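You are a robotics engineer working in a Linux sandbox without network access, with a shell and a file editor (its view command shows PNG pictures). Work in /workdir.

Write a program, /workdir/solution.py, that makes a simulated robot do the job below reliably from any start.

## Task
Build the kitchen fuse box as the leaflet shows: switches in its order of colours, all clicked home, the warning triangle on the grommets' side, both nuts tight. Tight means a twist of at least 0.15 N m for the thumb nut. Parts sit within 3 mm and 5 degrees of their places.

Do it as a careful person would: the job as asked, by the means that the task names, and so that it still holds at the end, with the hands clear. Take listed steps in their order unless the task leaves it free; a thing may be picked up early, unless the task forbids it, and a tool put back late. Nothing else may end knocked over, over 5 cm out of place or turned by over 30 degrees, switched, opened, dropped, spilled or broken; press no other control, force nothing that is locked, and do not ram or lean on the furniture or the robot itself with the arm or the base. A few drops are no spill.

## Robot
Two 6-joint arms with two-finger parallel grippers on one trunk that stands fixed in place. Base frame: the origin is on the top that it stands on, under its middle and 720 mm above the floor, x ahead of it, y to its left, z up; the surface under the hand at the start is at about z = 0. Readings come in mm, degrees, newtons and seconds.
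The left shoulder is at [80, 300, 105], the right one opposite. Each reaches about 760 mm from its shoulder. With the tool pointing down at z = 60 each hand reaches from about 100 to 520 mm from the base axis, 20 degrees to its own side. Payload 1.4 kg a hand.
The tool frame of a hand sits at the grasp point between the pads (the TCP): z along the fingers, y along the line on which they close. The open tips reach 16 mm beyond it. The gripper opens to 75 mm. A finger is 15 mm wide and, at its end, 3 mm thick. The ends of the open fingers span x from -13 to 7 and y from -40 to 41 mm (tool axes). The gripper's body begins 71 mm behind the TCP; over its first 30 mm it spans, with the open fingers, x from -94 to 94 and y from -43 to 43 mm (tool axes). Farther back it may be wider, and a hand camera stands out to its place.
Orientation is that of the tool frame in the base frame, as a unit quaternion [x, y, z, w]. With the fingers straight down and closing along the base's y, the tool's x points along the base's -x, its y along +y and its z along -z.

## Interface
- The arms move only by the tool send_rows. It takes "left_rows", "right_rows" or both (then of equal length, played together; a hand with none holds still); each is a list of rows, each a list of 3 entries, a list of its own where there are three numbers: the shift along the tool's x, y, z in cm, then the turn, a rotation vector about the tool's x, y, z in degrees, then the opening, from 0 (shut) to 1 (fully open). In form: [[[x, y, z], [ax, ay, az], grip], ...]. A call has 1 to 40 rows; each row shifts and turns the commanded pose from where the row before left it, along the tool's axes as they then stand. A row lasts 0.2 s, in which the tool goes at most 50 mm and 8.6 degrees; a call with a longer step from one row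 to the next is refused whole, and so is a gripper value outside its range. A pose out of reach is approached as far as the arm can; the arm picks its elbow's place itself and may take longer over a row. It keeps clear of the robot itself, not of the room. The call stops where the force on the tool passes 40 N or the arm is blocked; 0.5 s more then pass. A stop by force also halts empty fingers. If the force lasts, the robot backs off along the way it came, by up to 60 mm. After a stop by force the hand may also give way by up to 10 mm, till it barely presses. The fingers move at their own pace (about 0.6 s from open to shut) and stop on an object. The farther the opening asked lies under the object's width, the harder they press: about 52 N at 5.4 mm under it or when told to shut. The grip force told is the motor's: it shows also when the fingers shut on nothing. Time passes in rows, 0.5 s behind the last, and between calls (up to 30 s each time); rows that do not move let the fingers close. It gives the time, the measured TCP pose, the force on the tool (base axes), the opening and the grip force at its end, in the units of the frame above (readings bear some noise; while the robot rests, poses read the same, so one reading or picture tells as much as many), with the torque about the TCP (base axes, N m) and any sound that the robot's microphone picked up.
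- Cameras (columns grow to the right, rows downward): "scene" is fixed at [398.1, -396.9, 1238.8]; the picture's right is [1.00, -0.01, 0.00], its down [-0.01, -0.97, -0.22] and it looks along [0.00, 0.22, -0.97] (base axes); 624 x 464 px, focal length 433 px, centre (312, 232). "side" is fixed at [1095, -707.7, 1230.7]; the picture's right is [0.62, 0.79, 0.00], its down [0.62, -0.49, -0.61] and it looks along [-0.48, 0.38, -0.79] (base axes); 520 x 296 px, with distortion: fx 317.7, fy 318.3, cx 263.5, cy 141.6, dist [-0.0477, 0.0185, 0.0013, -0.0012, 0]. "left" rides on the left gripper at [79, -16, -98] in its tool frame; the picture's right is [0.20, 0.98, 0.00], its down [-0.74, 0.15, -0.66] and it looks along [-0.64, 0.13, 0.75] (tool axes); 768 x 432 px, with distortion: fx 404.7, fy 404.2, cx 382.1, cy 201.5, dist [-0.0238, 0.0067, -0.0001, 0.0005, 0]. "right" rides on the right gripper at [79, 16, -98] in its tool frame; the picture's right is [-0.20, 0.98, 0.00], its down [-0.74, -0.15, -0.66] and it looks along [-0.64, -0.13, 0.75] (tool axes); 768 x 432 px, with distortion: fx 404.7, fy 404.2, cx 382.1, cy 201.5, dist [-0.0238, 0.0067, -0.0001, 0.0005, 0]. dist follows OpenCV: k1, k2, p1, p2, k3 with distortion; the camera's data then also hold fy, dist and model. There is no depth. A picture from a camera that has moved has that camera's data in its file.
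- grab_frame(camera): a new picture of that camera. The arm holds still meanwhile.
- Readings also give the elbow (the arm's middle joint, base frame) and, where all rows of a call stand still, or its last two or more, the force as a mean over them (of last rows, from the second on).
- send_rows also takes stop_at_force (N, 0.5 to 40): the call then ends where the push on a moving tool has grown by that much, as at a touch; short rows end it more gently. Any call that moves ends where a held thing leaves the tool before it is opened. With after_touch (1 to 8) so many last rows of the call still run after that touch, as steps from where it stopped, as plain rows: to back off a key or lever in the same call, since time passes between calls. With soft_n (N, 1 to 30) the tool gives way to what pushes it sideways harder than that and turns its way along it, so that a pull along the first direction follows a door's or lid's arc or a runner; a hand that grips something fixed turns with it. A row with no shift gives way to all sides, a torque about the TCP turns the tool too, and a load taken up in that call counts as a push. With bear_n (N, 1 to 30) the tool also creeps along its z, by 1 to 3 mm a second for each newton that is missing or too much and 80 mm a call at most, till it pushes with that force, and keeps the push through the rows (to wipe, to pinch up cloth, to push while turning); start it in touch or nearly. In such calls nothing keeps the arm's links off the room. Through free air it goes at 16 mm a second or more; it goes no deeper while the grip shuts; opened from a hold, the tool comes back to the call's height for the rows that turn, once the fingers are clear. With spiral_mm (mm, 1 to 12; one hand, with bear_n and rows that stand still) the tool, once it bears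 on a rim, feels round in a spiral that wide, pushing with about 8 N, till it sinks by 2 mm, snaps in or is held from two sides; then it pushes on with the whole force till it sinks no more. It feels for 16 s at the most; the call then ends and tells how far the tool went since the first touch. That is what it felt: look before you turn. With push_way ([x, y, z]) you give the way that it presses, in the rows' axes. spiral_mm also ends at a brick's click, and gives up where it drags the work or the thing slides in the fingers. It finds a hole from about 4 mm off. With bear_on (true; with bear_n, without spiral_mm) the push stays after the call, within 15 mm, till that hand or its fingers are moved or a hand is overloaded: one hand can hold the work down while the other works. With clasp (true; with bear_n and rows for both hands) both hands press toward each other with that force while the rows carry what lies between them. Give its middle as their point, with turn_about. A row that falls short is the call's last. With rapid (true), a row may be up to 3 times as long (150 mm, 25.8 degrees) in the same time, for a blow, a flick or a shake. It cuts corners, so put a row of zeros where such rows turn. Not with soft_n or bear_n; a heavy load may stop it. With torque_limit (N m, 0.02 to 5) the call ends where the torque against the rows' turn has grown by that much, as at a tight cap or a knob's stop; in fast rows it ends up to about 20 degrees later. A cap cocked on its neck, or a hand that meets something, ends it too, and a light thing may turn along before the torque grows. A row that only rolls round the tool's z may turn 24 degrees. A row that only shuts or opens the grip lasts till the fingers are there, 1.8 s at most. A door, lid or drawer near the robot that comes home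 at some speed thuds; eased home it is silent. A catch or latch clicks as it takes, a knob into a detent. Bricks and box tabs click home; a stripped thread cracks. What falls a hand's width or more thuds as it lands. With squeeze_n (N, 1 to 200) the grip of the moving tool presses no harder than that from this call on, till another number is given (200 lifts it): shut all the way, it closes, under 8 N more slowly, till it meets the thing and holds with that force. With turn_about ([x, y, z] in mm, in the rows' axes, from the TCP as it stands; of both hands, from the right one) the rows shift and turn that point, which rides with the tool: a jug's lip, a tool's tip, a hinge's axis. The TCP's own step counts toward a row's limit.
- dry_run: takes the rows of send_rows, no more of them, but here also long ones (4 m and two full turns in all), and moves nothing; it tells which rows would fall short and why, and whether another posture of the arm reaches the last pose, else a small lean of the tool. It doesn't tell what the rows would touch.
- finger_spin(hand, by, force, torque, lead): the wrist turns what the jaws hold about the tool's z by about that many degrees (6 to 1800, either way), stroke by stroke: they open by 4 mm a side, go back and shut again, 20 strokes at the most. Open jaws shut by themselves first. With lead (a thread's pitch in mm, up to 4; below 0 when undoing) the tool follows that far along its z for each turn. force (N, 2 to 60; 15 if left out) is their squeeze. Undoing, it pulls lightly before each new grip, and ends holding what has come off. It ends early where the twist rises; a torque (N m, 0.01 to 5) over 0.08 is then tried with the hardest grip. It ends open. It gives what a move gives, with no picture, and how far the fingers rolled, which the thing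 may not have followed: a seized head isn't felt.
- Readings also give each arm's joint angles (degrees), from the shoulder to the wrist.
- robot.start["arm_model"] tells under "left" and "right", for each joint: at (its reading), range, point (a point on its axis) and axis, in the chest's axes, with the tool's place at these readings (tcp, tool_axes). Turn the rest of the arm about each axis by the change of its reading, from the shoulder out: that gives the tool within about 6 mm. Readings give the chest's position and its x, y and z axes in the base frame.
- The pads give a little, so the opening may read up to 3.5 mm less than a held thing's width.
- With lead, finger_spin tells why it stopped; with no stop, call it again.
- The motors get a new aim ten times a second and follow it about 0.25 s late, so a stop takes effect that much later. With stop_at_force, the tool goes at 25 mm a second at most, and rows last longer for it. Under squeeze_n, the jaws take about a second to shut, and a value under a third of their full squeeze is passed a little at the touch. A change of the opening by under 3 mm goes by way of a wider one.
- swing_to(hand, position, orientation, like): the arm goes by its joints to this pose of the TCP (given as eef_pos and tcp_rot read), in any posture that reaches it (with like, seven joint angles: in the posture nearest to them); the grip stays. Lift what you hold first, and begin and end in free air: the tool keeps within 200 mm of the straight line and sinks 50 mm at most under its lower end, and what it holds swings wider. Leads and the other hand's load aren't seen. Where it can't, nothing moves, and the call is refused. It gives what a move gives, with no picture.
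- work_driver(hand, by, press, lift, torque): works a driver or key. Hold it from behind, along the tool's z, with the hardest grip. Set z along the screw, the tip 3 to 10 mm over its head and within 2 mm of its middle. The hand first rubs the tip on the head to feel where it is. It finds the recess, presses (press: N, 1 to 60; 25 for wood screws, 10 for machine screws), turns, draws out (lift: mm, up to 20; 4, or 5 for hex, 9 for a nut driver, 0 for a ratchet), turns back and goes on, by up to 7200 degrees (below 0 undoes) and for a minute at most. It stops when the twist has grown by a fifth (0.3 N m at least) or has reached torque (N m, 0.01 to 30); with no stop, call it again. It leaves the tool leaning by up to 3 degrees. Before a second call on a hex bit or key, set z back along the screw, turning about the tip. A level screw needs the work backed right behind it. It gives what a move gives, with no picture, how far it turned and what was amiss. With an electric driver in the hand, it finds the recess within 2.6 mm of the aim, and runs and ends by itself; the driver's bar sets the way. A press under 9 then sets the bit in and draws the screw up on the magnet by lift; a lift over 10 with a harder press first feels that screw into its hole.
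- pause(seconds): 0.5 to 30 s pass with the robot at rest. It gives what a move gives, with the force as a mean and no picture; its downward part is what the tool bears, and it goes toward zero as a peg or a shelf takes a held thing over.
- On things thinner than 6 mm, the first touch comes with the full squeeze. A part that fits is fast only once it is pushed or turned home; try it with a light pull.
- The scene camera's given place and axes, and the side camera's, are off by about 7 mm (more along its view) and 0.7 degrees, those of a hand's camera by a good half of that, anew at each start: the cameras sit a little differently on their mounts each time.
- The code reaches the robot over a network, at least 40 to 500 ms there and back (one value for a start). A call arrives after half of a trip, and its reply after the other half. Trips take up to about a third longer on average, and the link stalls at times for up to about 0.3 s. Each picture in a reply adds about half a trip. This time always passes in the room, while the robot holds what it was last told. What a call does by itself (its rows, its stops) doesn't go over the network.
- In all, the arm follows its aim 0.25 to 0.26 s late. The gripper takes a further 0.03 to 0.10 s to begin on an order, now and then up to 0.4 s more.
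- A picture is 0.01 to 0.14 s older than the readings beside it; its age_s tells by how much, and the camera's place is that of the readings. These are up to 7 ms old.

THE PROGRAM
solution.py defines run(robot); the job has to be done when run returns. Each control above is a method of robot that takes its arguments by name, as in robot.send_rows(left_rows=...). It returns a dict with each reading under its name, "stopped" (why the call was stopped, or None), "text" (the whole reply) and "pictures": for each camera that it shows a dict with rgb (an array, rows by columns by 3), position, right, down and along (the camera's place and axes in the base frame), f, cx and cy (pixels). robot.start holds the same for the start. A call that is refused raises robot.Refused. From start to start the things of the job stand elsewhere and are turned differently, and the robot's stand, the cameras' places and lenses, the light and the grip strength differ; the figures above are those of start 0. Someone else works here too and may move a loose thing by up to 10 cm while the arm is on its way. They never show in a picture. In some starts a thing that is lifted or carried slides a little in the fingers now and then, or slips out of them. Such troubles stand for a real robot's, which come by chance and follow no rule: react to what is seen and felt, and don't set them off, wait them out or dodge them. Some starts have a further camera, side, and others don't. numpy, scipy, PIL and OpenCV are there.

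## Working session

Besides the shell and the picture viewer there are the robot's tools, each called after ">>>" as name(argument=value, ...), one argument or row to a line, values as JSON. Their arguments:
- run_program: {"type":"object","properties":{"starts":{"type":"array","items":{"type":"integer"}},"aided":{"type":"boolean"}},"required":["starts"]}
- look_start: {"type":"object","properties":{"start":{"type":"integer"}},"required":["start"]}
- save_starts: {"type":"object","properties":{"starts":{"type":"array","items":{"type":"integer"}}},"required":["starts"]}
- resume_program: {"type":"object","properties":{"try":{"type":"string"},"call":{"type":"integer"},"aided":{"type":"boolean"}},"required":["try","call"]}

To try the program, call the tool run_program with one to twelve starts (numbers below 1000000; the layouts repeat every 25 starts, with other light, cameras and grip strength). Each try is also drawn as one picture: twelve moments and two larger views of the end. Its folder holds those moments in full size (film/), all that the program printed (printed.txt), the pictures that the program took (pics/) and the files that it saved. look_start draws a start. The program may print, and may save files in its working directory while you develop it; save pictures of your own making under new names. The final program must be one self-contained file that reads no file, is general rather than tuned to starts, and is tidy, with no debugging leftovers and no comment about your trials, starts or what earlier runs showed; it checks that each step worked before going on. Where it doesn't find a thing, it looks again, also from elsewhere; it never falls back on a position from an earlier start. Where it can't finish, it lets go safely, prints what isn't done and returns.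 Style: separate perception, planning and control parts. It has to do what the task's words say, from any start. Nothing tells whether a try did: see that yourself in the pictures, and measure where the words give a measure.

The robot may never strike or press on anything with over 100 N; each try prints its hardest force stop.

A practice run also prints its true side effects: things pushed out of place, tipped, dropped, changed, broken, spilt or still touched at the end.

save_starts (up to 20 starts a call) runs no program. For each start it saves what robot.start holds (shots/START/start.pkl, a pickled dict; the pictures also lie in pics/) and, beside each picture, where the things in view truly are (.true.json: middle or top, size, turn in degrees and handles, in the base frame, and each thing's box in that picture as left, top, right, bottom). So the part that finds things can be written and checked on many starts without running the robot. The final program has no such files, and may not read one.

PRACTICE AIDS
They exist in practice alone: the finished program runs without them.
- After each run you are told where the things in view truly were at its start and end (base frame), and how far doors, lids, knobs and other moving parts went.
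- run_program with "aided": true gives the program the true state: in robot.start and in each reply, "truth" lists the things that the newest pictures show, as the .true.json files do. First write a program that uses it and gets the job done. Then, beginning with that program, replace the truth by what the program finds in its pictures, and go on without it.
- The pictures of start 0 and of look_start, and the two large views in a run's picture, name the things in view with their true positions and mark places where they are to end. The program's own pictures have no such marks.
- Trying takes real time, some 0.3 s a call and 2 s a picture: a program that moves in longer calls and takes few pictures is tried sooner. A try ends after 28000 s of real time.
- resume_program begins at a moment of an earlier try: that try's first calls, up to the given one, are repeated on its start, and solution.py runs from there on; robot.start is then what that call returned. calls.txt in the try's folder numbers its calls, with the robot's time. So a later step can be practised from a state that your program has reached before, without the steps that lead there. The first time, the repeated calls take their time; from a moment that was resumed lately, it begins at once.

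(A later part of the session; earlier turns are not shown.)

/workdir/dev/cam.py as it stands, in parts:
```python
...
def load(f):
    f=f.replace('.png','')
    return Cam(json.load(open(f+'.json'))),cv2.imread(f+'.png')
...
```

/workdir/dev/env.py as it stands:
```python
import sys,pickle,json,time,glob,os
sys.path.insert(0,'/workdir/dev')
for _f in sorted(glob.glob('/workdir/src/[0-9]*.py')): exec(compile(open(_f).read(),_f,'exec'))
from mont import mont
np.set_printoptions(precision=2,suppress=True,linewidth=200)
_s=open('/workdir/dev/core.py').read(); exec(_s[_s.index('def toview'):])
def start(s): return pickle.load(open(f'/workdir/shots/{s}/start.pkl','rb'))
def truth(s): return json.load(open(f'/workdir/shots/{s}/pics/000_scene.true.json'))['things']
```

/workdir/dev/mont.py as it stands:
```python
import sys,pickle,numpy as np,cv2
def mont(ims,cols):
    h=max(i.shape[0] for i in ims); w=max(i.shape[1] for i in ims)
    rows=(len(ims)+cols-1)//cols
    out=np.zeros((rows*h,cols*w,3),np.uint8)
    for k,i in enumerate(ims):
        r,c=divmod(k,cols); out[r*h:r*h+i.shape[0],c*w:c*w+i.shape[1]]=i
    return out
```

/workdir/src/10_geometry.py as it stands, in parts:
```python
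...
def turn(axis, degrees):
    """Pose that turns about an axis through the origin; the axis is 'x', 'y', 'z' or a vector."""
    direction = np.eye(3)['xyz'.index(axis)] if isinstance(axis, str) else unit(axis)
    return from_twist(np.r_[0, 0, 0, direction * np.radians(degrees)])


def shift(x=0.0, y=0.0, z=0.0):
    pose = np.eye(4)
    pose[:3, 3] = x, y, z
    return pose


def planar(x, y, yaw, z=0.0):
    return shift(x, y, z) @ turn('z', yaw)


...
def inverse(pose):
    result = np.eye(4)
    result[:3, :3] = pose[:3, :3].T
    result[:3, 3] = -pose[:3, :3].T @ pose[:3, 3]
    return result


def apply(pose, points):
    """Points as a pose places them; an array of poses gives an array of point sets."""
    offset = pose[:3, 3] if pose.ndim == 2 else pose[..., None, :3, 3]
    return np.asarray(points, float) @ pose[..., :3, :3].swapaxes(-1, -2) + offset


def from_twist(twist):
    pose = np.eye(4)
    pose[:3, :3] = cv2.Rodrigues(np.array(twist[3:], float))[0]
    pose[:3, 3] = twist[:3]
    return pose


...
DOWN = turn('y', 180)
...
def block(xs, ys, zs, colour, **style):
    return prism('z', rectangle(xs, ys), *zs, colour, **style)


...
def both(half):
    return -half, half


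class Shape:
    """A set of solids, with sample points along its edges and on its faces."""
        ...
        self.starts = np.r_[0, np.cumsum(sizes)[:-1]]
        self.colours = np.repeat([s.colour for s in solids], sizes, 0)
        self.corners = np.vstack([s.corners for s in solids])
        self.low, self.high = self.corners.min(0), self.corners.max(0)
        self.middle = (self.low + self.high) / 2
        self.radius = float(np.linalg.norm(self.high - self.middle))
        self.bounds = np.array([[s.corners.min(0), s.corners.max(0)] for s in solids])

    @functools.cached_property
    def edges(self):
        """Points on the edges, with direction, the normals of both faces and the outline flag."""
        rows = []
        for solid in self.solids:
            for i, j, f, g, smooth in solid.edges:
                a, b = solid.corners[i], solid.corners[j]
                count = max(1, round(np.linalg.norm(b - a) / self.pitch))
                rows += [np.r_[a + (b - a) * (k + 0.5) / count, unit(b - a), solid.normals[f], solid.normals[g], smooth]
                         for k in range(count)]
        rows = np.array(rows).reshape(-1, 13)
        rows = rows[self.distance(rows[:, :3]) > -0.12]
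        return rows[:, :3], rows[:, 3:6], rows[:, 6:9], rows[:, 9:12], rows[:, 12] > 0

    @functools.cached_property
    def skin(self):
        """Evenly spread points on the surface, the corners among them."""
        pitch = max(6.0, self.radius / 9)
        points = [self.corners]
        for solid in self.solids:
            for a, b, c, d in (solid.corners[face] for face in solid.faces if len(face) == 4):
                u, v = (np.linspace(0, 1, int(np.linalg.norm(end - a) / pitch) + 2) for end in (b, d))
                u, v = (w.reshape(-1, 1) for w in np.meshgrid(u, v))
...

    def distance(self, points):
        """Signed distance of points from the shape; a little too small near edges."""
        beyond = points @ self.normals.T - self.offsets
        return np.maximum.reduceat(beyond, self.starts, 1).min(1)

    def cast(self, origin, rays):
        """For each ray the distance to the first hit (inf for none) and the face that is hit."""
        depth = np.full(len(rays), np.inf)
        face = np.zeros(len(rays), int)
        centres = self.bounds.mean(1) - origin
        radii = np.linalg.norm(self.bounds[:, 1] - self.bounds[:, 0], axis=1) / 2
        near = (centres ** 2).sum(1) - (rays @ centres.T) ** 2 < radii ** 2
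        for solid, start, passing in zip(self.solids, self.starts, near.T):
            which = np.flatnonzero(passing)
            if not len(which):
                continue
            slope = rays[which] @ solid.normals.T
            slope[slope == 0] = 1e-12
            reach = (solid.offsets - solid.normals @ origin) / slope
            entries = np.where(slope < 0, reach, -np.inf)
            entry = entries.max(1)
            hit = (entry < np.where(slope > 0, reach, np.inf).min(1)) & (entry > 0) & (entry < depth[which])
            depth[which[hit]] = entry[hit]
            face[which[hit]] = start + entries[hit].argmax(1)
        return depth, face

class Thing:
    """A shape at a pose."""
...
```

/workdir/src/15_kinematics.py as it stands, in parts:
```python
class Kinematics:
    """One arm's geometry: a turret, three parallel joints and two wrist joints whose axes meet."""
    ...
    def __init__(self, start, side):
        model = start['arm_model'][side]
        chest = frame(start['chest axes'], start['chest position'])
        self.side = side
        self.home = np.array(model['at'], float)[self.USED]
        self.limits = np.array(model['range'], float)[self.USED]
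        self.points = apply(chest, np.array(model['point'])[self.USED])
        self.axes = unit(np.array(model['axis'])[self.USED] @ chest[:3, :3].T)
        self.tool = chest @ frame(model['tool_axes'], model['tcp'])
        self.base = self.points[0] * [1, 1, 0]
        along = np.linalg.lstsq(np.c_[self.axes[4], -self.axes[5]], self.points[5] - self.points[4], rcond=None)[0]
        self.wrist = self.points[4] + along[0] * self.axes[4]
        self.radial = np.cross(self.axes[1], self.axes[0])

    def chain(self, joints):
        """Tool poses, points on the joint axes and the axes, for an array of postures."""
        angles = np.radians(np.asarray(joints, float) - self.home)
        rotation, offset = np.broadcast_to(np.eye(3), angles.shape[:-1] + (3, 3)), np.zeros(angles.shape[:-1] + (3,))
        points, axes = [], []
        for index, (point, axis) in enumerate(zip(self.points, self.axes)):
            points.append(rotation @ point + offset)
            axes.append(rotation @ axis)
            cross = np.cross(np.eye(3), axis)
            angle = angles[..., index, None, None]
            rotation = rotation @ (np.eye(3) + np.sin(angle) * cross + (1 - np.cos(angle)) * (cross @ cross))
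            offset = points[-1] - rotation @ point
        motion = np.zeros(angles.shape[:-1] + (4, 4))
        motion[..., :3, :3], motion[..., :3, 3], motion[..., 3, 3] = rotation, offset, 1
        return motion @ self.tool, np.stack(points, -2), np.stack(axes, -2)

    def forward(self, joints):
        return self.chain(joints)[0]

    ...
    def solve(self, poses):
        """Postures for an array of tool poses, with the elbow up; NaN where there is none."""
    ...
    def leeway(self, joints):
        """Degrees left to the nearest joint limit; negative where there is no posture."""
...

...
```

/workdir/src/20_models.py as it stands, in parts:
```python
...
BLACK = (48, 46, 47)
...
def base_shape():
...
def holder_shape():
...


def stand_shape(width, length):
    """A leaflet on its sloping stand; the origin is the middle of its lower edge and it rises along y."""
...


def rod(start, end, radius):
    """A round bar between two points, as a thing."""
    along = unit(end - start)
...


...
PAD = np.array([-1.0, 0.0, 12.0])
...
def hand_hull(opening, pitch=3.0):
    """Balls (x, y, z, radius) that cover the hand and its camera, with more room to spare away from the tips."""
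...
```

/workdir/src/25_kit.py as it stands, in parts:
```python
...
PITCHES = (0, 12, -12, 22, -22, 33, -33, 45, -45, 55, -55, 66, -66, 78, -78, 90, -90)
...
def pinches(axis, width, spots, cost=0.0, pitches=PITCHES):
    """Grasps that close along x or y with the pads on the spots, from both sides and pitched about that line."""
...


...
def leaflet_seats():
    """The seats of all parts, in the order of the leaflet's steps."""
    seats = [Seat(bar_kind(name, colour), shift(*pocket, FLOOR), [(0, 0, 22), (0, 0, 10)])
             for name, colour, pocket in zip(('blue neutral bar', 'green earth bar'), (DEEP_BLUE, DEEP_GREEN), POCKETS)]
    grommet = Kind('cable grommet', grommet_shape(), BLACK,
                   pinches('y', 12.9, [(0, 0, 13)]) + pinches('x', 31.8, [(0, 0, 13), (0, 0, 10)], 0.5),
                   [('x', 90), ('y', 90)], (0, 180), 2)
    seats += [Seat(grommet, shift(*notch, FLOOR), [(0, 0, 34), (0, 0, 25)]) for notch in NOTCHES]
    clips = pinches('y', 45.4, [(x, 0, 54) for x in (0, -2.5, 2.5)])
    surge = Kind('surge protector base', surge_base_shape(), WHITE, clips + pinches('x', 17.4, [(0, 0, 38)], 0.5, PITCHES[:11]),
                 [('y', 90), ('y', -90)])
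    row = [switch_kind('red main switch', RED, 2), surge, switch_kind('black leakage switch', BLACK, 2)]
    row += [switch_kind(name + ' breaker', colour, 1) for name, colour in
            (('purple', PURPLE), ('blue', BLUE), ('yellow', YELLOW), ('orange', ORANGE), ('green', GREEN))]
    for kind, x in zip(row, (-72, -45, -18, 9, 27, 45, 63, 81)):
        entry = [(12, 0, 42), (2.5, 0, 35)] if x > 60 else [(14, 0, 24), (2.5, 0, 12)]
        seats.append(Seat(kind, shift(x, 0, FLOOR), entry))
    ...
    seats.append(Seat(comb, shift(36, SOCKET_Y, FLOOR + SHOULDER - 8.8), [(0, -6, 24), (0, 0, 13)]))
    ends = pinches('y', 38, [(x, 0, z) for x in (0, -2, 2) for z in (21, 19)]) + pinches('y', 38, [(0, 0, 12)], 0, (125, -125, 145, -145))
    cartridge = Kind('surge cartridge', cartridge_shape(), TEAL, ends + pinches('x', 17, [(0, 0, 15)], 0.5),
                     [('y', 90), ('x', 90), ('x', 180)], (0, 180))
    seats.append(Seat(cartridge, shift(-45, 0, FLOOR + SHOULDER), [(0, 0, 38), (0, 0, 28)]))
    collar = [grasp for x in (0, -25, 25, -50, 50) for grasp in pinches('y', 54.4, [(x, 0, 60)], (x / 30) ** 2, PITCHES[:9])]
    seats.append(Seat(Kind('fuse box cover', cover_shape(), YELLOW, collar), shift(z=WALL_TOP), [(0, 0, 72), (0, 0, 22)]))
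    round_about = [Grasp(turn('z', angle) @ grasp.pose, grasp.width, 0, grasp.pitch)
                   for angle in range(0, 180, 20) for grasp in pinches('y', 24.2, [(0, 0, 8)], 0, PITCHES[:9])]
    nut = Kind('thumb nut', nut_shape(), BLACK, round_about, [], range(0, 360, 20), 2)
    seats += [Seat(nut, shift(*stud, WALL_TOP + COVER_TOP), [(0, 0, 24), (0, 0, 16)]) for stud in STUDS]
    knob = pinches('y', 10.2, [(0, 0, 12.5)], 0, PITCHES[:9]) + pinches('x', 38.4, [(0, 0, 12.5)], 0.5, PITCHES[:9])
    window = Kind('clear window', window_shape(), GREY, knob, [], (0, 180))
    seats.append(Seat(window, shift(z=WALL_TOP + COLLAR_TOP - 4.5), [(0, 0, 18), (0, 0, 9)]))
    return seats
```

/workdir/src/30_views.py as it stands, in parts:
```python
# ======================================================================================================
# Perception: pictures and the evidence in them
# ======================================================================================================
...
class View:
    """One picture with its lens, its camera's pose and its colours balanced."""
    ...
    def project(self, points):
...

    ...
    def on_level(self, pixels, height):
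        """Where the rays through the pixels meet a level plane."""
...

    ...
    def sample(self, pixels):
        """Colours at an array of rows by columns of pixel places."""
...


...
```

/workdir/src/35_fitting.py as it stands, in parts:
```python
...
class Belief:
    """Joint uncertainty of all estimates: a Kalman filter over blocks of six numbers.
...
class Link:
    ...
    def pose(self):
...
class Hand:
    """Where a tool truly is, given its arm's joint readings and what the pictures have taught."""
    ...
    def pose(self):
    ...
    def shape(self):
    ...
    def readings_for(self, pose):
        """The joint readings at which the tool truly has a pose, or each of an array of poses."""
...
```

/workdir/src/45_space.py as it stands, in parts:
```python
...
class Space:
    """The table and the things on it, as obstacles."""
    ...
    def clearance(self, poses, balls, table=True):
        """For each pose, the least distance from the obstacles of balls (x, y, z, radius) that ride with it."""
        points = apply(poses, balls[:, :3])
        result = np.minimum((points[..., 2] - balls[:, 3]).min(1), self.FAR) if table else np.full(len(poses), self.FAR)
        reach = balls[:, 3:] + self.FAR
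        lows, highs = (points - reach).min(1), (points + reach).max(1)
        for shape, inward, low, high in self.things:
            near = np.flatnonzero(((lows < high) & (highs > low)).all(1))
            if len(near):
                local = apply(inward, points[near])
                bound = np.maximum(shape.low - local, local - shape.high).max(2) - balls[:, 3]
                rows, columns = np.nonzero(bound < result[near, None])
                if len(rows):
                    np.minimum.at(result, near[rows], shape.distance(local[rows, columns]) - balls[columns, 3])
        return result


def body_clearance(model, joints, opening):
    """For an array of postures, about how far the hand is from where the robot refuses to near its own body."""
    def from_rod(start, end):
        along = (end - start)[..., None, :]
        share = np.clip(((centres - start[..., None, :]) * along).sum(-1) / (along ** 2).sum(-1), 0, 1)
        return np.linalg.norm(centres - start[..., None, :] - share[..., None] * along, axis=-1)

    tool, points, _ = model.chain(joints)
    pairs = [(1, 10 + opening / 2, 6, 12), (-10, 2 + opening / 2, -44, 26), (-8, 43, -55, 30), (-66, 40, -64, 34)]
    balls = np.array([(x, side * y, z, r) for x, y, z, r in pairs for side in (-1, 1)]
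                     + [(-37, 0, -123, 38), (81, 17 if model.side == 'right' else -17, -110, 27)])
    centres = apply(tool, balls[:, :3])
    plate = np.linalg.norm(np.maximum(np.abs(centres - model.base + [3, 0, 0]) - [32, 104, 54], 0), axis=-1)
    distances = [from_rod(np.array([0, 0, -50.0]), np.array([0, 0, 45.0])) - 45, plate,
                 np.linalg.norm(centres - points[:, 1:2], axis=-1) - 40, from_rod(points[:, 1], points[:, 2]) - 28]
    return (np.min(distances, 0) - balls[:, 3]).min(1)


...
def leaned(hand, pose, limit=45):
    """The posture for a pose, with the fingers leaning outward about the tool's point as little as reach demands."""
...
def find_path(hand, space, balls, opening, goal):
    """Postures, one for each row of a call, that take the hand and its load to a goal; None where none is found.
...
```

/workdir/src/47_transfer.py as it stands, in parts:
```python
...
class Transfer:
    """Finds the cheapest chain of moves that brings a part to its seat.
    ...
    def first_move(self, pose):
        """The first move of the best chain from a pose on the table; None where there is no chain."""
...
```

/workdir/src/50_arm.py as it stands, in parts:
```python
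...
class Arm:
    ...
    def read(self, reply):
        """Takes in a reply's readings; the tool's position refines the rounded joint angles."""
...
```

```bash
cd /workdir; cat > dev/tp.py <<'EOF'
exec(open('/workdir/dev/env.py').read())
def truth_pose(kind,t):
    rest=kind.rests[0 if t['tilt']<45 else 1]
    return planar(t['centre'][0],t['centre'][1],t['yaw'],t['foot_top_z'][0]+(3 if 'comb' in kind.name and t['tilt']<45 else 0))@rest
def match(kind,name): return kind.name==name or (kind.name.endswith('breaker') and name.startswith(kind.name.split()[0]) and name.endswith('breaker'))
def fixtures(hands):
    out=[rod(np.array([0,0,0.]),np.array([0,0,900.]),16),rod(np.array([0,0,0.]),np.array([0,0,45.]),45)]
    for h in hands: out+=[Thing(Shape([block(both(36),both(100),(0,20),BLACK),block(both(36),both(36),(20,140),BLACK)]),shift(*h.model.base))]
    return out
if __name__=='__main__':
  seats0=leaflet_seats()
  t0=time.time(); print({s.kind.name:len(s.kind.grasps) for s in seats0},time.time()-t0)
  B=pickle.load(open('/workdir/dev/boxes.pkl','rb'))
  for s in map(int,sys.argv[1:]):
    st=start(s); b=Belief(); hands=[Hand(b,st,k) for k in('left','right')]; box=B[s].copy(); box=planar(box[0,3]+3,box[1,3],-90)
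    fix=fixtures(hands)+[Thing(base_shape(),box),Thing(stand_shape(407,284),box@shift(-44,124,0))]
    if s!=5: fix.append(Thing(holder_shape(),box@shift(-265,-62,0)))
    loose=[]; tr=list(truth(s))
    for seat in seats0:
        t=next((t for t in tr if match(seat.kind,t['name'])),None)
        if t: tr.remove(t); loose.append(Thing(seat.kind.shape,truth_pose(seat.kind,t)))
        else: loose.append(Thing(seat.kind.shape,planar(200,420*np.sign(box[1,3])+30*len(loose)-480,0,-1e-3)))
    line=[]; t0=time.time()
    for seat,p in zip(seats0,loose):
        nut='nut' in seat.kind.name
        out=''; 
        for leg in range(4):
            others=fix+[o for o in loose if o is not p and not(o.pose[2,3]==-1e-3)]
            sp=Space(others); tf=Transfer(hands,sp,box,seat); m=tf.first_move(p.pose)
            if m is None: out+='FAIL' + ('(seat)' if not np.isfinite(tf.at_seat).any() else '')+str(p.pose[:2,3].round()); break
            h=m.hand; g=m.grasp; out+=f'{h.side[0]}{g.pitch}/{g.width:.0f}:{m.cost:.0f} '
            tgt=box@m.target if m.seated else m.target
            h.joints=np.array([0,-5,75,72,90,0.])
            if find_path(h,Space(others+[p]),hand_hull(g.wide,6),g.wide,h.readings_for(p.pose@g.pose@BACK)) is None: out+='NOPATH1 '
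            h.joints=h.readings_for(LIFT@p.pose@g.pose)
            balls=np.vstack([hand_hull(g.width,6),np.pad(apply(inverse(g.pose),seat.kind.shape.skin),((0,0),(0,1)))])
            goal=leaned(h,(box@seat.entry[0]@m.target if m.seated else LIFT@tgt)@g.pose,15)
            if goal is None: out+='NOENTRY '
            elif find_path(h,sp,balls,g.width,goal) is None: out+='NOPATH2 '
            p.pose=tgt
            if m.seated: break
        p.pose=box@seat.pose
        line.append(seat.kind.name.split()[0][:3]+seat.kind.name.split()[-1][:2]+' '+out)
    print(s,box[:2,3],f'{time.time()-t0:.0f}s','| '.join(line),flush=True)
EOF
export OMP_NUM_THREADS=1 OPENBLAS_NUM_THREADS=1; timeout 500 python3 dev/tp.py 0 12
```

```text
{'blue neutral bar': 96, 'green earth bar': 96, 'cable grommet': 102, 'red main switch': 230, 'surge protector base': 34, 'black leakage switch': 230, 'purple breaker': 246, 'blue breaker': 246, 'yellow breaker': 246, 'orange breaker': 246, 'green breaker': 246, 'busbar comb': 146, 'surge cartridge': 246, 'fuse box cover': 82, 'thumb nut': 162, 'clear window': 4} 6.133286714553833
0 [ 324.75 -192.94] 120s bluba r0/14:1 | greba l12/14:8 r0/14:1 | cabgr r-12/32:9 r0/13:0 | cabgr r-22/13:1 | redsw l33/45:1 | surba l0/17:9 r0/45:2 | blasw l-33/35:4 | purbr r22/45:1 | blubr r22/45:1 | yelbr r33/45:2 | orabr r22/45:1 | grebr r33/45:2 | busco l90/20:16 r58/20:4 | surca r33/38:5 | fusco r33/54:2 | thunu r0/24:1 | thunu r0/24:1 | clewi r0/10:1 
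12 [345.94   7.06] 121s bluba l0/14:1 | greba r0/14:1 | cabgr r0/13:0 | cabgr r0/13:1 | redsw l0/45:0 | surba l22/17:9 l0/45:1 | blasw l0/45:8 l12/45:0 | purbr l12/45:0 | blubr l12/45:0 | yelbr l12/45:1 | orabr l22/45:1 | grebr l0/45:8 r22/45:1 | busco l90/20:3 | surca l0/38:7 | fusco r-22/54:8 r12/54:0 | thunu l0/24:2 | thunu l0/24:8 r0/24:1 | clewi FAIL(seat)[ 157. -152.]
```

```bash
cd /workdir; python3 - <<'EOF'
s=open('src/25_kit.py').read()
s=s.replace("pinches('y', 10.2, [(0, 0, 12.5)], 0, PITCHES[:9]) + pinches('x', 38.4, [(0, 0, 12.5)], 0.5, PITCHES[:9])","pinches('y', 10.2, [(0, 0, 13), (0, 0, 15)], 0, PITCHES[:9]) + pinches('x', 38.4, [(0, 0, 13), (0, 0, 15)], 0.5, PITCHES[:9])")
s=s.replace("[(x, 0, 54) for x in (0, -2.5, 2.5)]","[(x, 0, z) for x in (0, -2.5, 2.5) for z in (54, 55.5)]")
s=s.replace("[(0, 0, 8)], 0, PITCHES[:9])]","[(0, 0, 8), (0, 0, 10)], 0, PITCHES[:9])]")
open('src/25_kit.py','w').write(s)
EOF
export OMP_NUM_THREADS=1 OPENBLAS_NUM_THREADS=1; timeout 500 python3 -m cProfile -s tottime dev/tp.py 1 | head -32 | cut -c1-600
```

```text
{'blue neutral bar': 96, 'green earth bar': 96, 'cable grommet': 102, 'red main switch': 230, 'surge protector base': 76, 'black leakage switch': 230, 'purple breaker': 246, 'blue breaker': 246, 'yellow breaker': 246, 'orange breaker': 246, 'green breaker': 246, 'busbar comb': 146, 'surge cartridge': 246, 'fuse box cover': 82, 'thumb nut': 324, 'clear window': 44} 6.0145673751831055
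1 [ 331.81 -171.75] 128s bluba r0/14:1 | greba l0/14:8 r0/14:1 | cabgr r-33/13:12 r0/13:0 | cabgr r0/13:0 | redsw l22/45:1 | surba l0/17:9 r-12/45:1 | blasw l-33/35:2 | purbr r33/45:1 | blubr r0/45:0 | yelbr l0/45:8 r0/45:0 | orabr r22/45:1 | grebr r45/45:2 | busco l90/20:14 r58/20:4 | surca l-22/38:10 r12/38:2 | fusco r22/54:8 r0/54:0 | thunu r0/24:1 | thunu r0/24:1 | clewi r0/10:1 
         18574016 function calls (18557429 primitive calls) in 136.498 seconds

   Ordered by: internal time

   ncalls  tottime  percall  cumtime  percall filename:lineno(function)
   260370   26.432    0.000   26.432    0.000 {method 'reduce' of 'numpy.ufunc' objects}
    20916   19.429    0.001   19.429    0.001 {method 'reduceat' of 'numpy.ufunc' objects}
     3201   14.366    0.004   77.600    0.024 45_space.py:18(clearance)
    20916   12.131    0.001   33.708    0.002 10_geometry.py:183(distance)
    19035   10.807    0.001   28.239    0.001 15_kinematics.py:22(chain)
    50857   10.186    0.000   10.377    0.000 10_geometry.py:39(apply)
   136214    5.096    0.000   15.993    0.000 numeric.py:1556(cross)
   819274    3.787    0.000    5.683    0.000 numeric.py:1420(normalize_axis_tuple)
   409016    2.712    0.000    9.672    0.000 numeric.py:1482(moveaxis)
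   340071    1.864    0.000    2.508    0.000 _twodim_base_impl.py:176(eye)
      461    1.666    0.004    3.086    0.007 47_transfer.py:127(_cheapest)
    95525    1.396    0.000    1.396    0.000 {method 'nonzero' of 'numpy.ndarray' objects}
     1613    1.093    0.001    5.008    0.003 15_kinematics.py:47(solve)
    39685    1.031    0.000    1.130    0.000 shape_base.py:380(stack)
     4852    0.984    0.000    1.924    0.000 45_space.py:37(from_rod)
     1855    0.972    0.001    0.972    0.001 {method 'argmin' of 'numpy.ndarray' objects}
    28880    0.870    0.000    1.244    0.000 _index_tricks_impl.py:344(__getitem__)
2885949/2884634    0.723    0.000    0.723    0.000 {built-in method builtins.len}
    21083    0.674    0.000    0.877    0.000 _stride_tricks_impl.py:340(_broadcast_to)
     2426    0.660    0.000    9.725    0.004 45_space.py:35(body_clearance)
  1363260    0.636    0.000    0.652    0.000 {built-in method builtins.isinstance}
  1638548    0.614    0.000    0.929    0.000 numeric.py:1469(<genexpr>)
    37347    0.609    0.000    1.546    0.000 _linalg.py:2623(norm)
   385372    0.575    0.000    0.575    0.000 {built-in method numpy.zeros}
   286013    0.542    0.000    0.542    0.000 {method 'astype' of 'numpy.ndarray' objects}
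```

```bash
cd /workdir; python3 - <<'EOF'
s=open('src/10_geometry.py').read()
a=s.index('    def distance(self, points):'); b=s.index('    def cast(self, origin, rays):')
s=s[:a]+'''    @functools.cached_property
    def _planes(self):
        """The bounding planes of the solids that have volume, in one array for each number of faces."""
        groups = {}
        for solid in self.solids:
            if not solid.decal:
                groups.setdefault(len(solid.normals), []).append(np.c_[solid.normals, -solid.offsets])
        return [np.array(group, np.float32) for group in groups.values()]

    def distance(self, points):
        """Signed distance of points from the shape; a little too small near edges."""
        columns = np.vstack([points.T, np.ones(len(points))], dtype=np.float32)
        return np.min([(planes @ columns).max(1).min(0) for planes in self._planes], 0)

'''+s[b:]
open('src/10_geometry.py','w').write(s)

s=open('src/15_kinematics.py').read()
a=s.index('        angles = np.radians(np.asarray(joints, float) - self.home)'); b=s.index('    def forward(self, joints):')
s=s[:a]+'''        angles = np.radians(np.asarray(joints, float) - self.home)[..., None, None]
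        motions = np.eye(4) + np.sin(angles) * self.screws + (1 - np.cos(angles)) * (self.screws @ self.screws)
        for index in range(1, 6):
            motions[..., index, :, :] = motions[..., index - 1, :, :] @ motions[..., index, :, :]
        points, axes = (motions[..., :3, :3] @ vectors[..., None] for vectors in (self.points, self.axes))
        return motions[..., 5, :, :] @ self.tool, points[..., 0] + motions[..., :3, 3], axes[..., 0]

'''+s[b:]
s=s.replace('''        self.radial = np.cross(self.axes[1], self.axes[0])
''','''        self.radial = np.cross(self.axes[1], self.axes[0])
        self.screws = np.zeros((6, 4, 4))
        self.screws[:, :3, :3], self.screws[:, :3, 3] = np.cross(np.eye(3), self.axes[:, None]), np.cross(self.points, self.axes)
''')
open('src/15_kinematics.py','w').write(s)

s=open('src/45_space.py').read()
a=s.index('        points = apply(poses, balls[:, :3])\n        result'); b=s.index('def body_clearance')
s=s[:a]+'''        columns, radii = np.vstack([balls.T[:3], np.ones(len(balls))], dtype=np.float32), balls[:, 3].astype(np.float32)
        points = poses[:, :3].astype(np.float32) @ columns
        lows, highs = (points - radii).min(2), (points + radii).max(2)
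        result = np.minimum(lows[:, 2], self.FAR) if table else np.full(len(poses), self.FAR, np.float32)
        for shape, inward, low, high in self.things:
            near = np.flatnonzero(np.maximum(lows - high, low - highs).max(1) < result)
            if len(near):
                local = (inward @ poses[near])[:, :3].astype(np.float32) @ columns
                middle, half = (v[:, None].astype(np.float32) for v in (shape.middle, shape.high - shape.middle))
                rows, which = np.nonzero((np.abs(local - middle) - half).max(1) - radii < result[near, None])
                if len(rows):
                    np.minimum.at(result, near[rows], shape.distance(local[rows, :, which]) - radii[which])
        return result.astype(float)


'''+s[b:]
open('src/45_space.py','w').write(s)
EOF
export OMP_NUM_THREADS=1 OPENBLAS_NUM_THREADS=1; timeout 500 python3 -m cProfile -s cumtime dev/tp.py 1 | head -32 | cut -c1-600
```

```text
{'blue neutral bar': 96, 'green earth bar': 96, 'cable grommet': 102, 'red main switch': 230, 'surge protector base': 76, 'black leakage switch': 230, 'purple breaker': 246, 'blue breaker': 246, 'yellow breaker': 246, 'orange breaker': 246, 'green breaker': 246, 'busbar comb': 146, 'surge cartridge': 246, 'fuse box cover': 82, 'thumb nut': 324, 'clear window': 44} 2.1706764698028564
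1 [ 331.81 -171.75] 45s bluba r0/14:1 | greba l0/14:8 r0/14:1 | cabgr r-33/13:12 r0/13:0 | cabgr r0/13:0 | redsw l22/45:1 | surba l0/17:9 r-12/45:1 | blasw l-33/35:2 | purbr r33/45:1 | blubr r0/45:0 | yelbr l0/45:8 r0/45:0 | orabr r22/45:1 | grebr r45/45:2 | busco l90/20:14 r58/20:4 | surca l-22/38:10 r12/38:2 | fusco r22/54:8 r0/54:0 | thunu r0/24:1 | thunu r0/24:1 | clewi r0/10:1 
         8129034 function calls (8112430 primitive calls) in 49.626 seconds

   Ordered by: cumulative time

   ncalls  tottime  percall  cumtime  percall filename:lineno(function)
    425/1    0.013    0.000   49.629   49.629 {built-in method builtins.exec}
        1    0.013    0.013   49.629   49.629 tp.py:1(<module>)
       50    0.268    0.005   28.088    0.562 45_space.py:99(find_path)
     1886    0.061    0.000   17.425    0.009 45_space.py:104(room)
     3202    7.543    0.002   16.998    0.005 45_space.py:18(clearance)
       25    0.001    0.000   14.866    0.595 47_transfer.py:90(first_move)
       32    0.031    0.001   14.003    0.438 47_transfer.py:99(_search)
      113    0.143    0.001    8.301    0.073 47_transfer.py:39(_strain)
      538    0.141    0.000    8.144    0.015 45_space.py:53(strain)
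        7    0.052    0.007    7.793    1.113 47_transfer.py:63(_add_places)
       43    0.370    0.009    7.739    0.180 47_transfer.py:55(_table_costs)
    20900    3.208    0.000    6.553    0.000 10_geometry.py:192(distance)
     2424    0.625    0.000    6.448    0.003 45_space.py:35(body_clearance)
     1613    0.177    0.000    6.327    0.004 35_fitting.py:235(readings_for)
       50    0.054    0.001    6.121    0.122 45_space.py:79(stepping_stones)
     1025    0.139    0.000    6.051    0.006 45_space.py:71(leaned)
    19017    3.892    0.000    5.890    0.000 15_kinematics.py:24(chain)
     1613    1.149    0.001    5.180    0.003 15_kinematics.py:42(solve)
   317922    5.170    0.000    5.170    0.000 {method 'reduce' of 'numpy.ufunc' objects}
       63    0.010    0.000    4.058    0.064 __init__.py:1(<module>)
     1291    0.022    0.000    3.197    0.002 47_transfer.py:79(_room)
    28259    0.346    0.000    3.091    0.000 10_geometry.py:7(turn)
    22006    1.060    0.000    3.051    0.000 numeric.py:1556(cross)
      462    1.574    0.003    2.901    0.006 47_transfer.py:127(_cheapest)
    12992    0.035    0.000    2.634    0.000 15_kinematics.py:33(forward)
```

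```bash
cd /workdir; export OMP_NUM_THREADS=1 OPENBLAS_NUM_THREADS=1; (python3 dev/tp.py 2 3 4 5 6 7 8 9 10 11 12 13 > /tmp/tp1.txt 2>&1 &) ; timeout 560 python3 dev/tp.py 14 15 16 17 18 19 20 21 22 23 24 > /tmp/tp2.txt 2>&1; sleep 15; cat /tmp/tp1.txt /tmp/tp2.txt | grep -v '^{' | python3 -c "
import sys,re
for l in sys.stdin:
    ps=l.split('|'); n=len(re.findall(r'[lr]-?\d+/',l))
    bad=[p for p in ps[1:] if 'FAIL' in p or 'NO' in p or any(int(c)>15 for c in re.findall(r':(\d+)',p)) or any(int(c)>4 for c in re.findall(r':(\d+)',p)[-1:]) ]
    print(ps[0],n,'|'.join(bad))"
```

```text
2 [ 345.94 -178.81] 30s bluba l0/14:8 r0/14:1  23 
3 [331.81 214.13] 48s bluba l12/14:3  21  greba FAIL[158. 301.]
4 [ 353.   -101.11] 33s bluba r-12/14:3  20  thunu FAIL(seat)[ 200. -450.]
5 [ 282.36 -171.75] 39s bluba l0/14:9 r0/14:1  19  cabgr FAIL[ 155. -316.]| cabgr FAIL[ 103. -417.]
6 [ 324.75 -127.15] 35s bluba r-22/14:3  19 
7 [ 338.87 -178.81] 36s bluba l12/60:9 r0/14:1  24 
8 [310.62 221.19] 35s bluba FAIL[160. 296.] 18  redsw l22/35:1 NOPATH1 | blasw l45/35:6 | busco FAIL[526. 592.]| fusco FAIL[567. -92.]
9 [ 353.   -192.94] 40s bluba r0/14:1  23  busco r58/20:5 
10 [ 331.81 -185.87] 27s bluba r12/14:4  19  fusco FAIL[ 509. -539.]
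11 [331.81 129.36] 29s bluba l0/14:1  19  redsw FAIL[655. 561.]
12 [345.94   7.06] 32s bluba l0/14:1  23  surca l0/38:7 
14 [331.81 200.  ] 39s bluba r45/14:12 l0/14:1  20  greba FAIL[275. 396.]| surba l12/45:5 | busco FAIL[ 41. 476.]
15 [ 345.94 -164.68] 40s bluba r12/14:3  22 
16 [331.81 221.19] 44s bluba FAIL[139. 260.] 19 
17 [338.87  21.19] 32s bluba l0/14:1  20  busco FAIL[169. 186.]
18 [317.68 120.08] 23s bluba l0/14:1  15  cabgr FAIL[449. 140.]| surba FAIL[587. 502.]| busco FAIL[186. 232.]
19 [324.75 214.13] 38s bluba l0/14:1  16  cabgr FAIL[454. 302.]| surba FAIL[566. 589.]| blasw l45/35:10 NOPATH1 l0/45:0 | busco FAIL[441. 454.]| fusco FAIL[588. -92.]
20 [261.17 171.75] 36s bluba l0/14:1  17  redsw FAIL[603. 598.]| surba FAIL[ 11. 490.]| busco FAIL[116. 164.]
21 [331.81 108.17] 37s bluba l-22/14:4  20  blasw l33/35:9 NOPATH1 l0/45:0 | busco r-66/20:5 
22 [ 360.06 -178.81] 29s bluba l0/60:9 r0/14:1  21 
23 [ 345.94 -178.81] 31s bluba r-22/60:9 r0/14:1  23 
24 [275.3  -70.64] 27s bluba l0/14:2  19  busco FAIL[  4. 131.]
```

```bash
cd /workdir; cat > dev/maps.py <<'EOF'
exec(open('/workdir/dev/env.py').read())
B=pickle.load(open('/workdir/dev/boxes.pkl','rb')); ims=[]
for s in map(int,sys.argv[2:]):
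    v=View(start(s)['pictures']['scene']); P=2.0
    ys,xs=np.meshgrid(np.arange(850,-750,-P),np.arange(800,-100,-P)); g=np.stack([xs,ys,0*xs],-1)
    im=np.clip(v.sample(v.project(g)),0,255).astype(np.uint8)[...,::-1].copy()
    f=lambda p:(int((850-p[1])/P),int((800-p[0])/P))
    for t in truth(s): cv2.circle(im,f(t['centre']),2,(255,0,255),-1)
    box=planar(B[s][0,3]+3,B[s][1,3],-90); st=Thing(stand_shape(407,284),box@shift(-44,124,0))
    c=apply(st.pose,st.shape.corners[[0,1,5,4]]); c=v.on_level(v.project(c),0); cv2.polylines(im,[np.array([f(p) for p in c])],True,(0,255,0),1)
    for y in(300,-300): cv2.circle(im,f([60,y]),3,(0,255,255),-1); cv2.circle(im,f([60,y]),int(600/P),(0,255,255),1)
    cv2.putText(im,str(s),(5,25),0,.9,(0,255,255),2); ims.append(im)
cv2.imwrite(sys.argv[1],mont(ims,2))
EOF
python3 dev/maps.py view/a.png 3 5 8 10 11 14;  python3 dev/maps.py view/b.png 16 17 18 19 20 24
```

```text
(no output)
```

View /workdir/view/a.png

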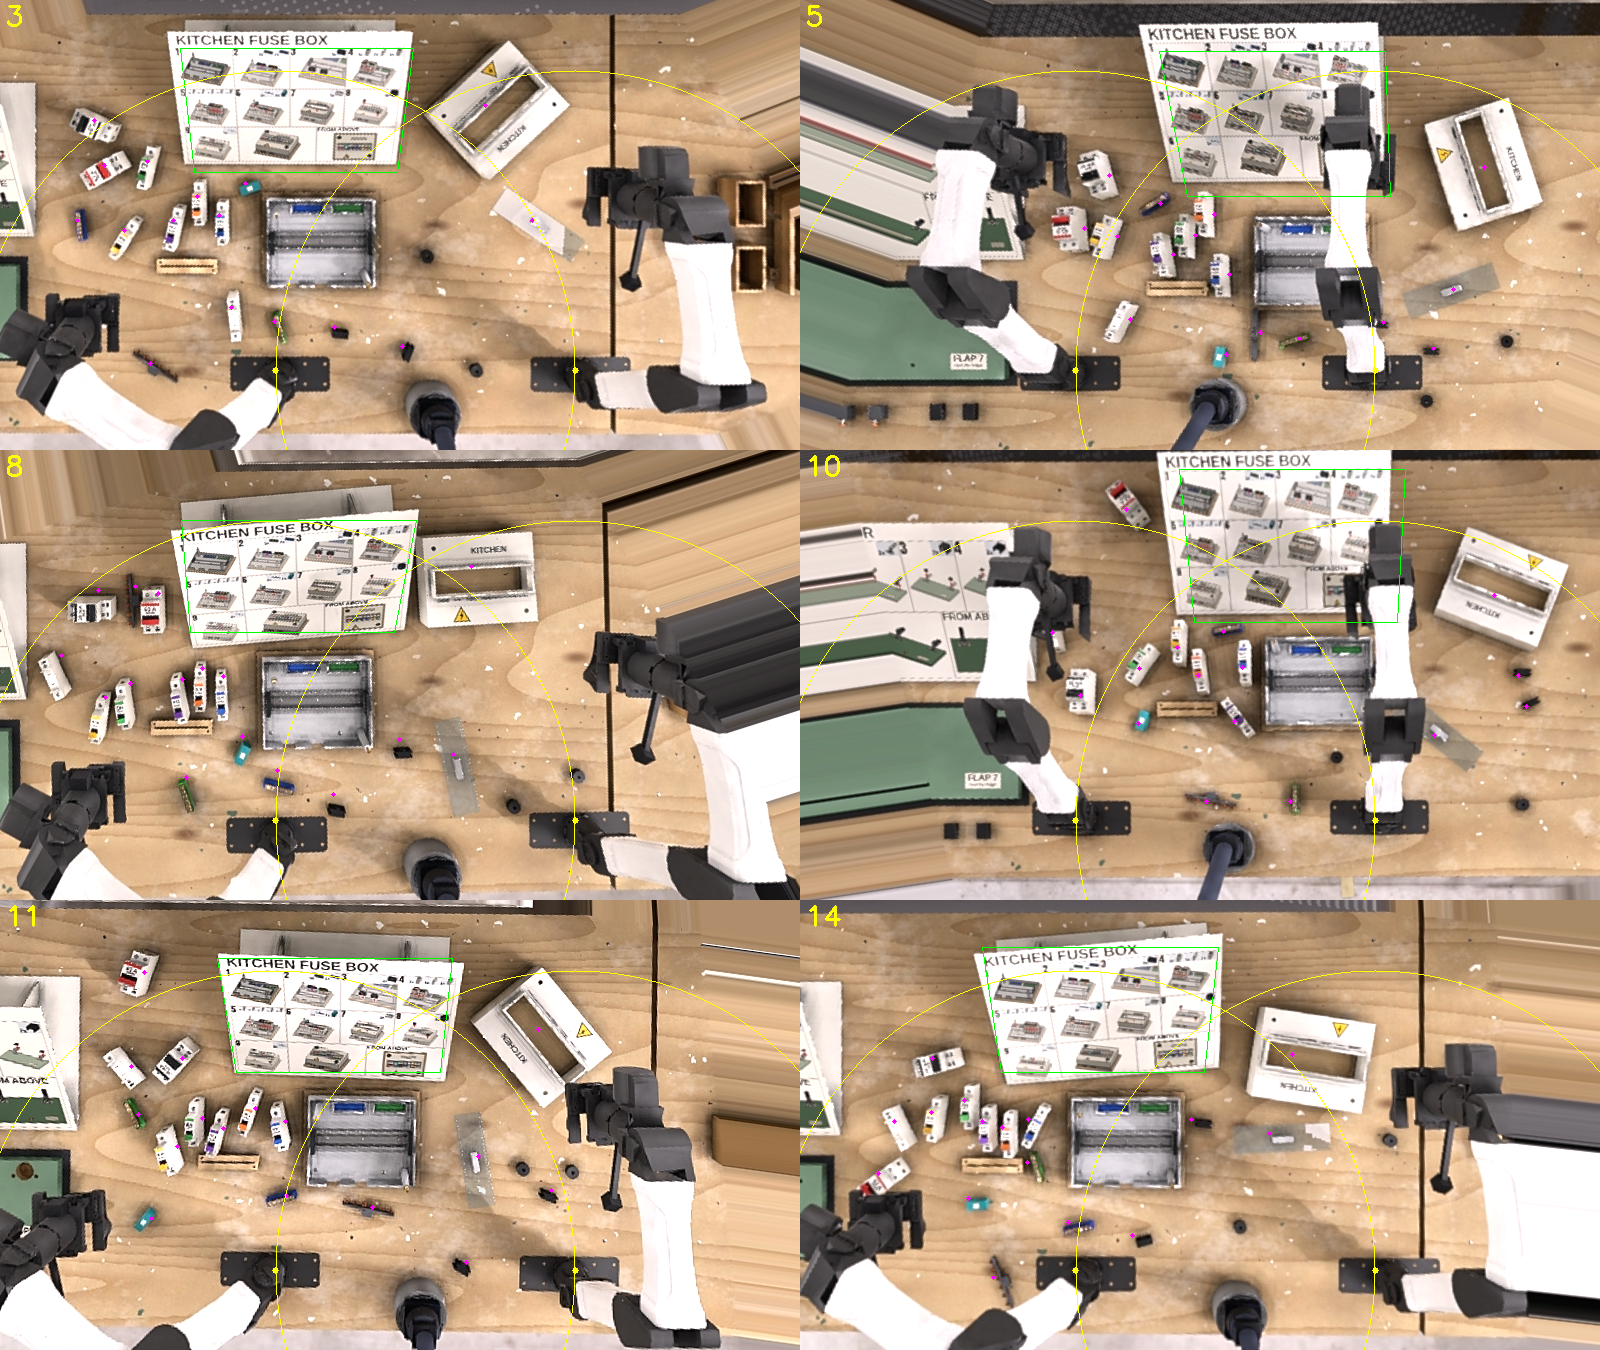

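View /workdir/view/b.png

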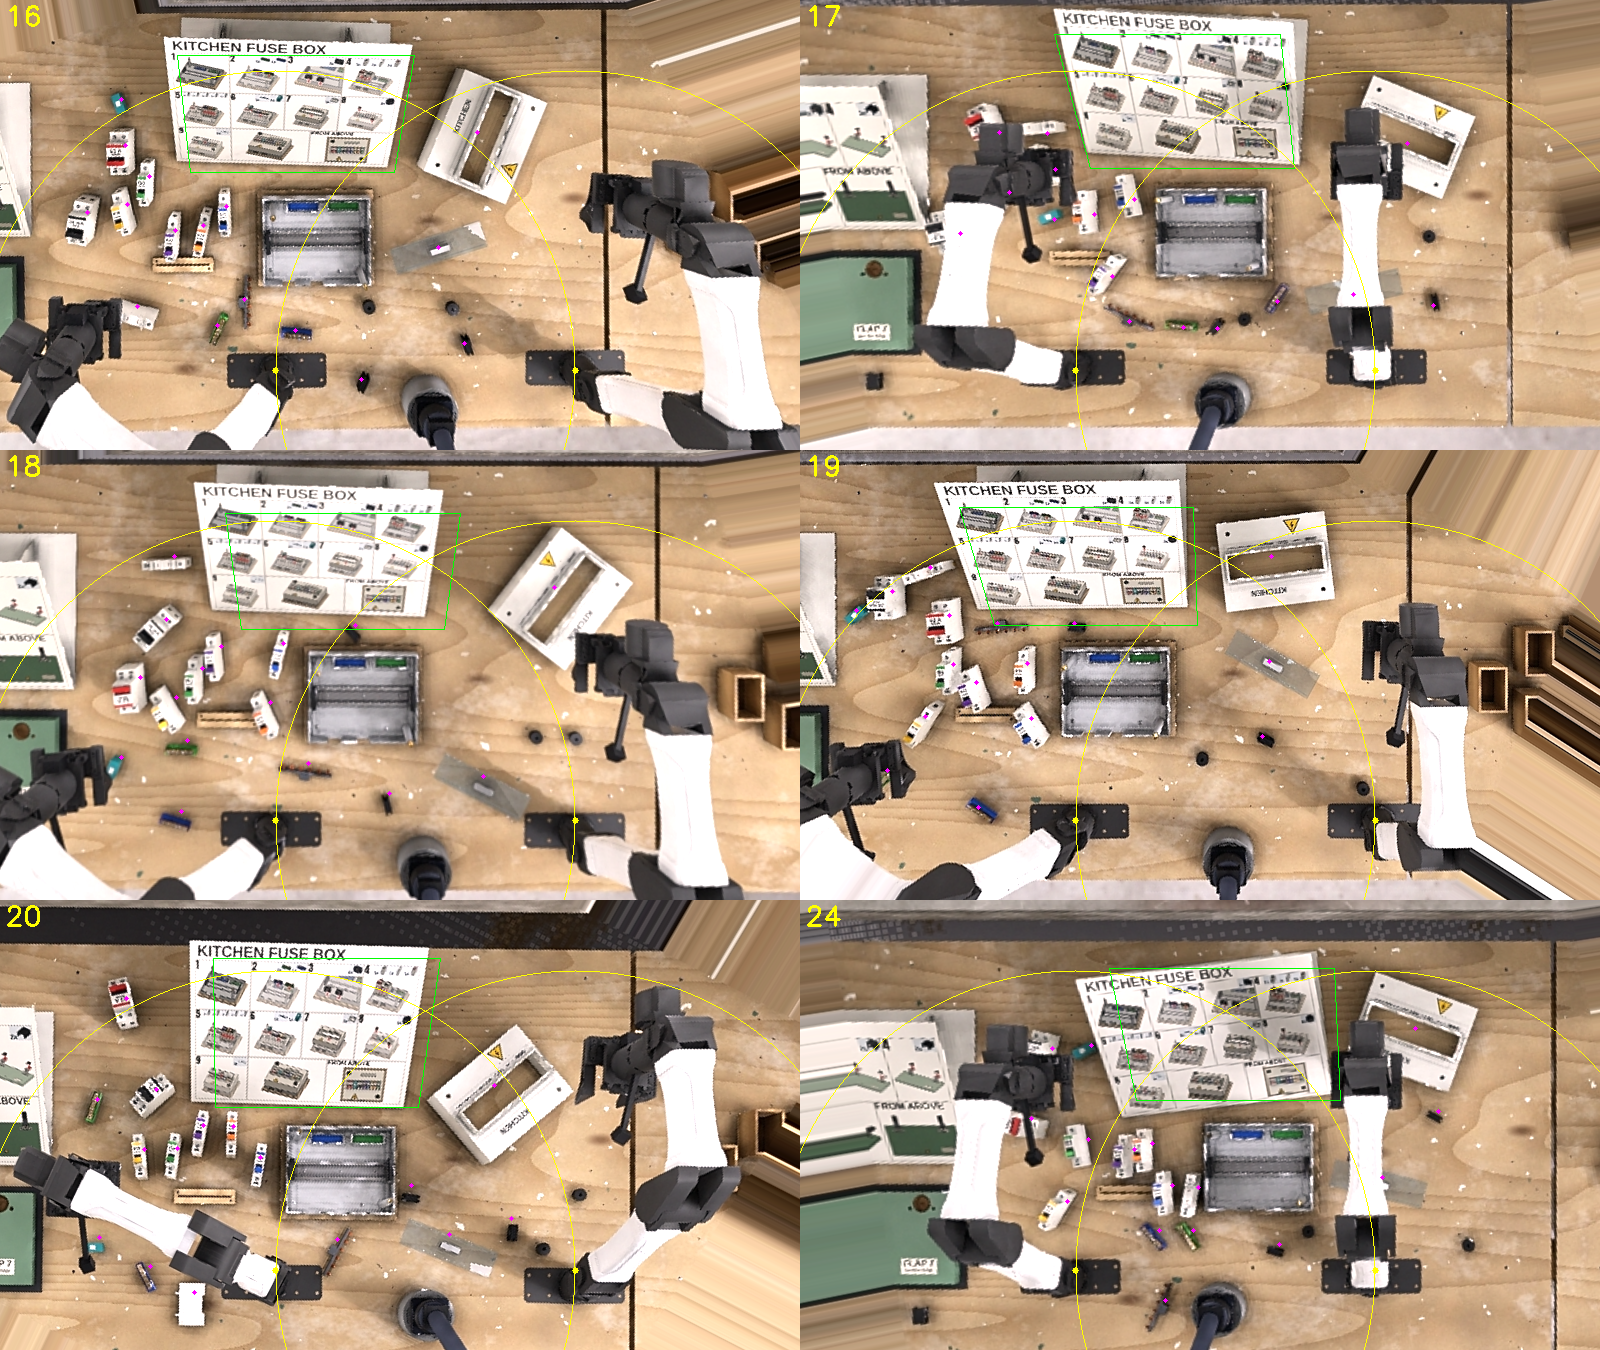

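```bash
cd /workdir; cat > /tmp/t.py <<'EOF'
exec(open('/workdir/dev/env.py').read())
K=Kinematics(start(0),'left')
def best(r,az,z,op=30):
    rt,lt=np.meshgrid(np.arange(-50,61,10),np.arange(0,61,10),indexing='ij'); rolls=np.arange(-180,180,10)
    P=apply(turn('z',az),[r,0,z])+K.base
    T=np.array([[shift(*P)@turn('z',az)@from_twist(np.r_[0,0,0,np.radians([b,-a,0])])@turn('z',c)@DOWN@shift(*-PAD) for c in rolls] for a,b in zip(rt.ravel(),lt.ravel())])
    Q=K.solve(T); ok=K.leeway(Q)>2.5; c=np.full(ok.shape,-99.); c[ok]=body_clearance(K,Q[ok],op)
    H=hand_hull(op); low=(apply(T,H[:,:3])[...,2]-H[:,3]).min(-1); c[low<0]=-99
    print('r',r,'az',az,'z',z); 
    for a,row,n in zip(range(-50,61,10),c.max(1).reshape(rt.shape),(c>0).sum(1).reshape(rt.shape)): print(a,' '.join(f'{x:4.0f}/{k:<2d}' if x>-99 else '    .  ' for x,k in zip(row,n)))
best(95,0,12); best(125,-70,13); best(170,-45,6); best(650,25,65,58)
EOF
python3 /tmp/t.py
```

```text
r 95 az 0 z 12
-50     .       .       .       .       .       .       .  
-40   47/7    46/7    13/2      .       .       .       .  
-30   36/10   37/10   24/8    24/6      .       .       .  
-20   25/9    22/9    27/10   15/5    15/2      .       .  
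-10   11/2    10/3    15/4     6/2     6/2      .       .  
0   -0/0    -0/0     4/1    -4/0    -6/0      .       .  
10   -5/0    -5/0    -5/0   -14/0   -17/0      .       .  
20   -7/0    -8/0    -5/0   -19/0   -23/0      .       .  
30  -21/0   -17/0   -16/0   -22/0      .       .       .  
40  -39/0   -34/0   -31/0      .       .       .       .  
50     .       .       .       .       .       .       .  
60     .       .       .       .       .       .       .  
r 125 az -70 z 13
-50     .       .       .       .       .       .       .  
-40   19/8    17/6    13/3      .       .       .       .  
-30   18/13   17/12   16/5     4/2      .       .       .  
-20   18/13   17/9    16/9     4/2    -7/0      .       .  
-10   16/7    12/7    12/7    11/7    -6/0      .       .  
0   10/4     6/3     4/2     4/3    -9/0      .       .  
10    4/2    -1/0    -5/0    -4/0   -14/0      .       .  
20   -3/0    -5/0    -8/0   -12/0   -17/0      .       .  
30   -8/0   -11/0   -14/0   -15/0      .       .       .  
40  -22/0   -20/0   -21/0      .       .       .       .  
50     .       .       .       .       .       .       .  
60     .       .       .       .       .       .       .  
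r 170 az -45 z 6
-50     .       .       .       .       .       .       .  
-40     .       .       .       .       .       .       .  
-30   55/1      .       .       .       .       .       .  
-20   47/1    49/1      .       .       .       .       .  
-10   49/5    37/2    24/1      .       .       .       .  
0   58/23   37/7    22/2     6/1      .       .       .  
10   -5/0    38/2   -32/0      .       .       .       .  
20  -29/0      .       .       .       .       .       .  
30     .       .       .       .       .       .       .  
40     .       .       .       .       .       .       .  
50     .       .       .       .       .       .       .  
60     .       .       .       .       .       .       .  
r 650 az 25 z 65
-50     .       .       .       .       .       .       .  
-40     .       .       .       .       .       .       .  
-30     .       .       .       .       .       .       .  
-20     .       .       .       .       .       .       .  
-10     .       .       .       .       .       .       .  
0     .       .       .       .       .       .       .  
10     .       .       .       .       .       .       .  
20     .       .       .       .       .       .       .  
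30     .       .       .       .       .       .       .  
40  280/12  281/11  284/12  284/11  282/10  281/8   282/4 
50  297/23  300/24  300/24  299/24  297/23  294/14  290/9 
60  303/23  304/24  304/24  302/23  299/14  293/10  283/6 
```

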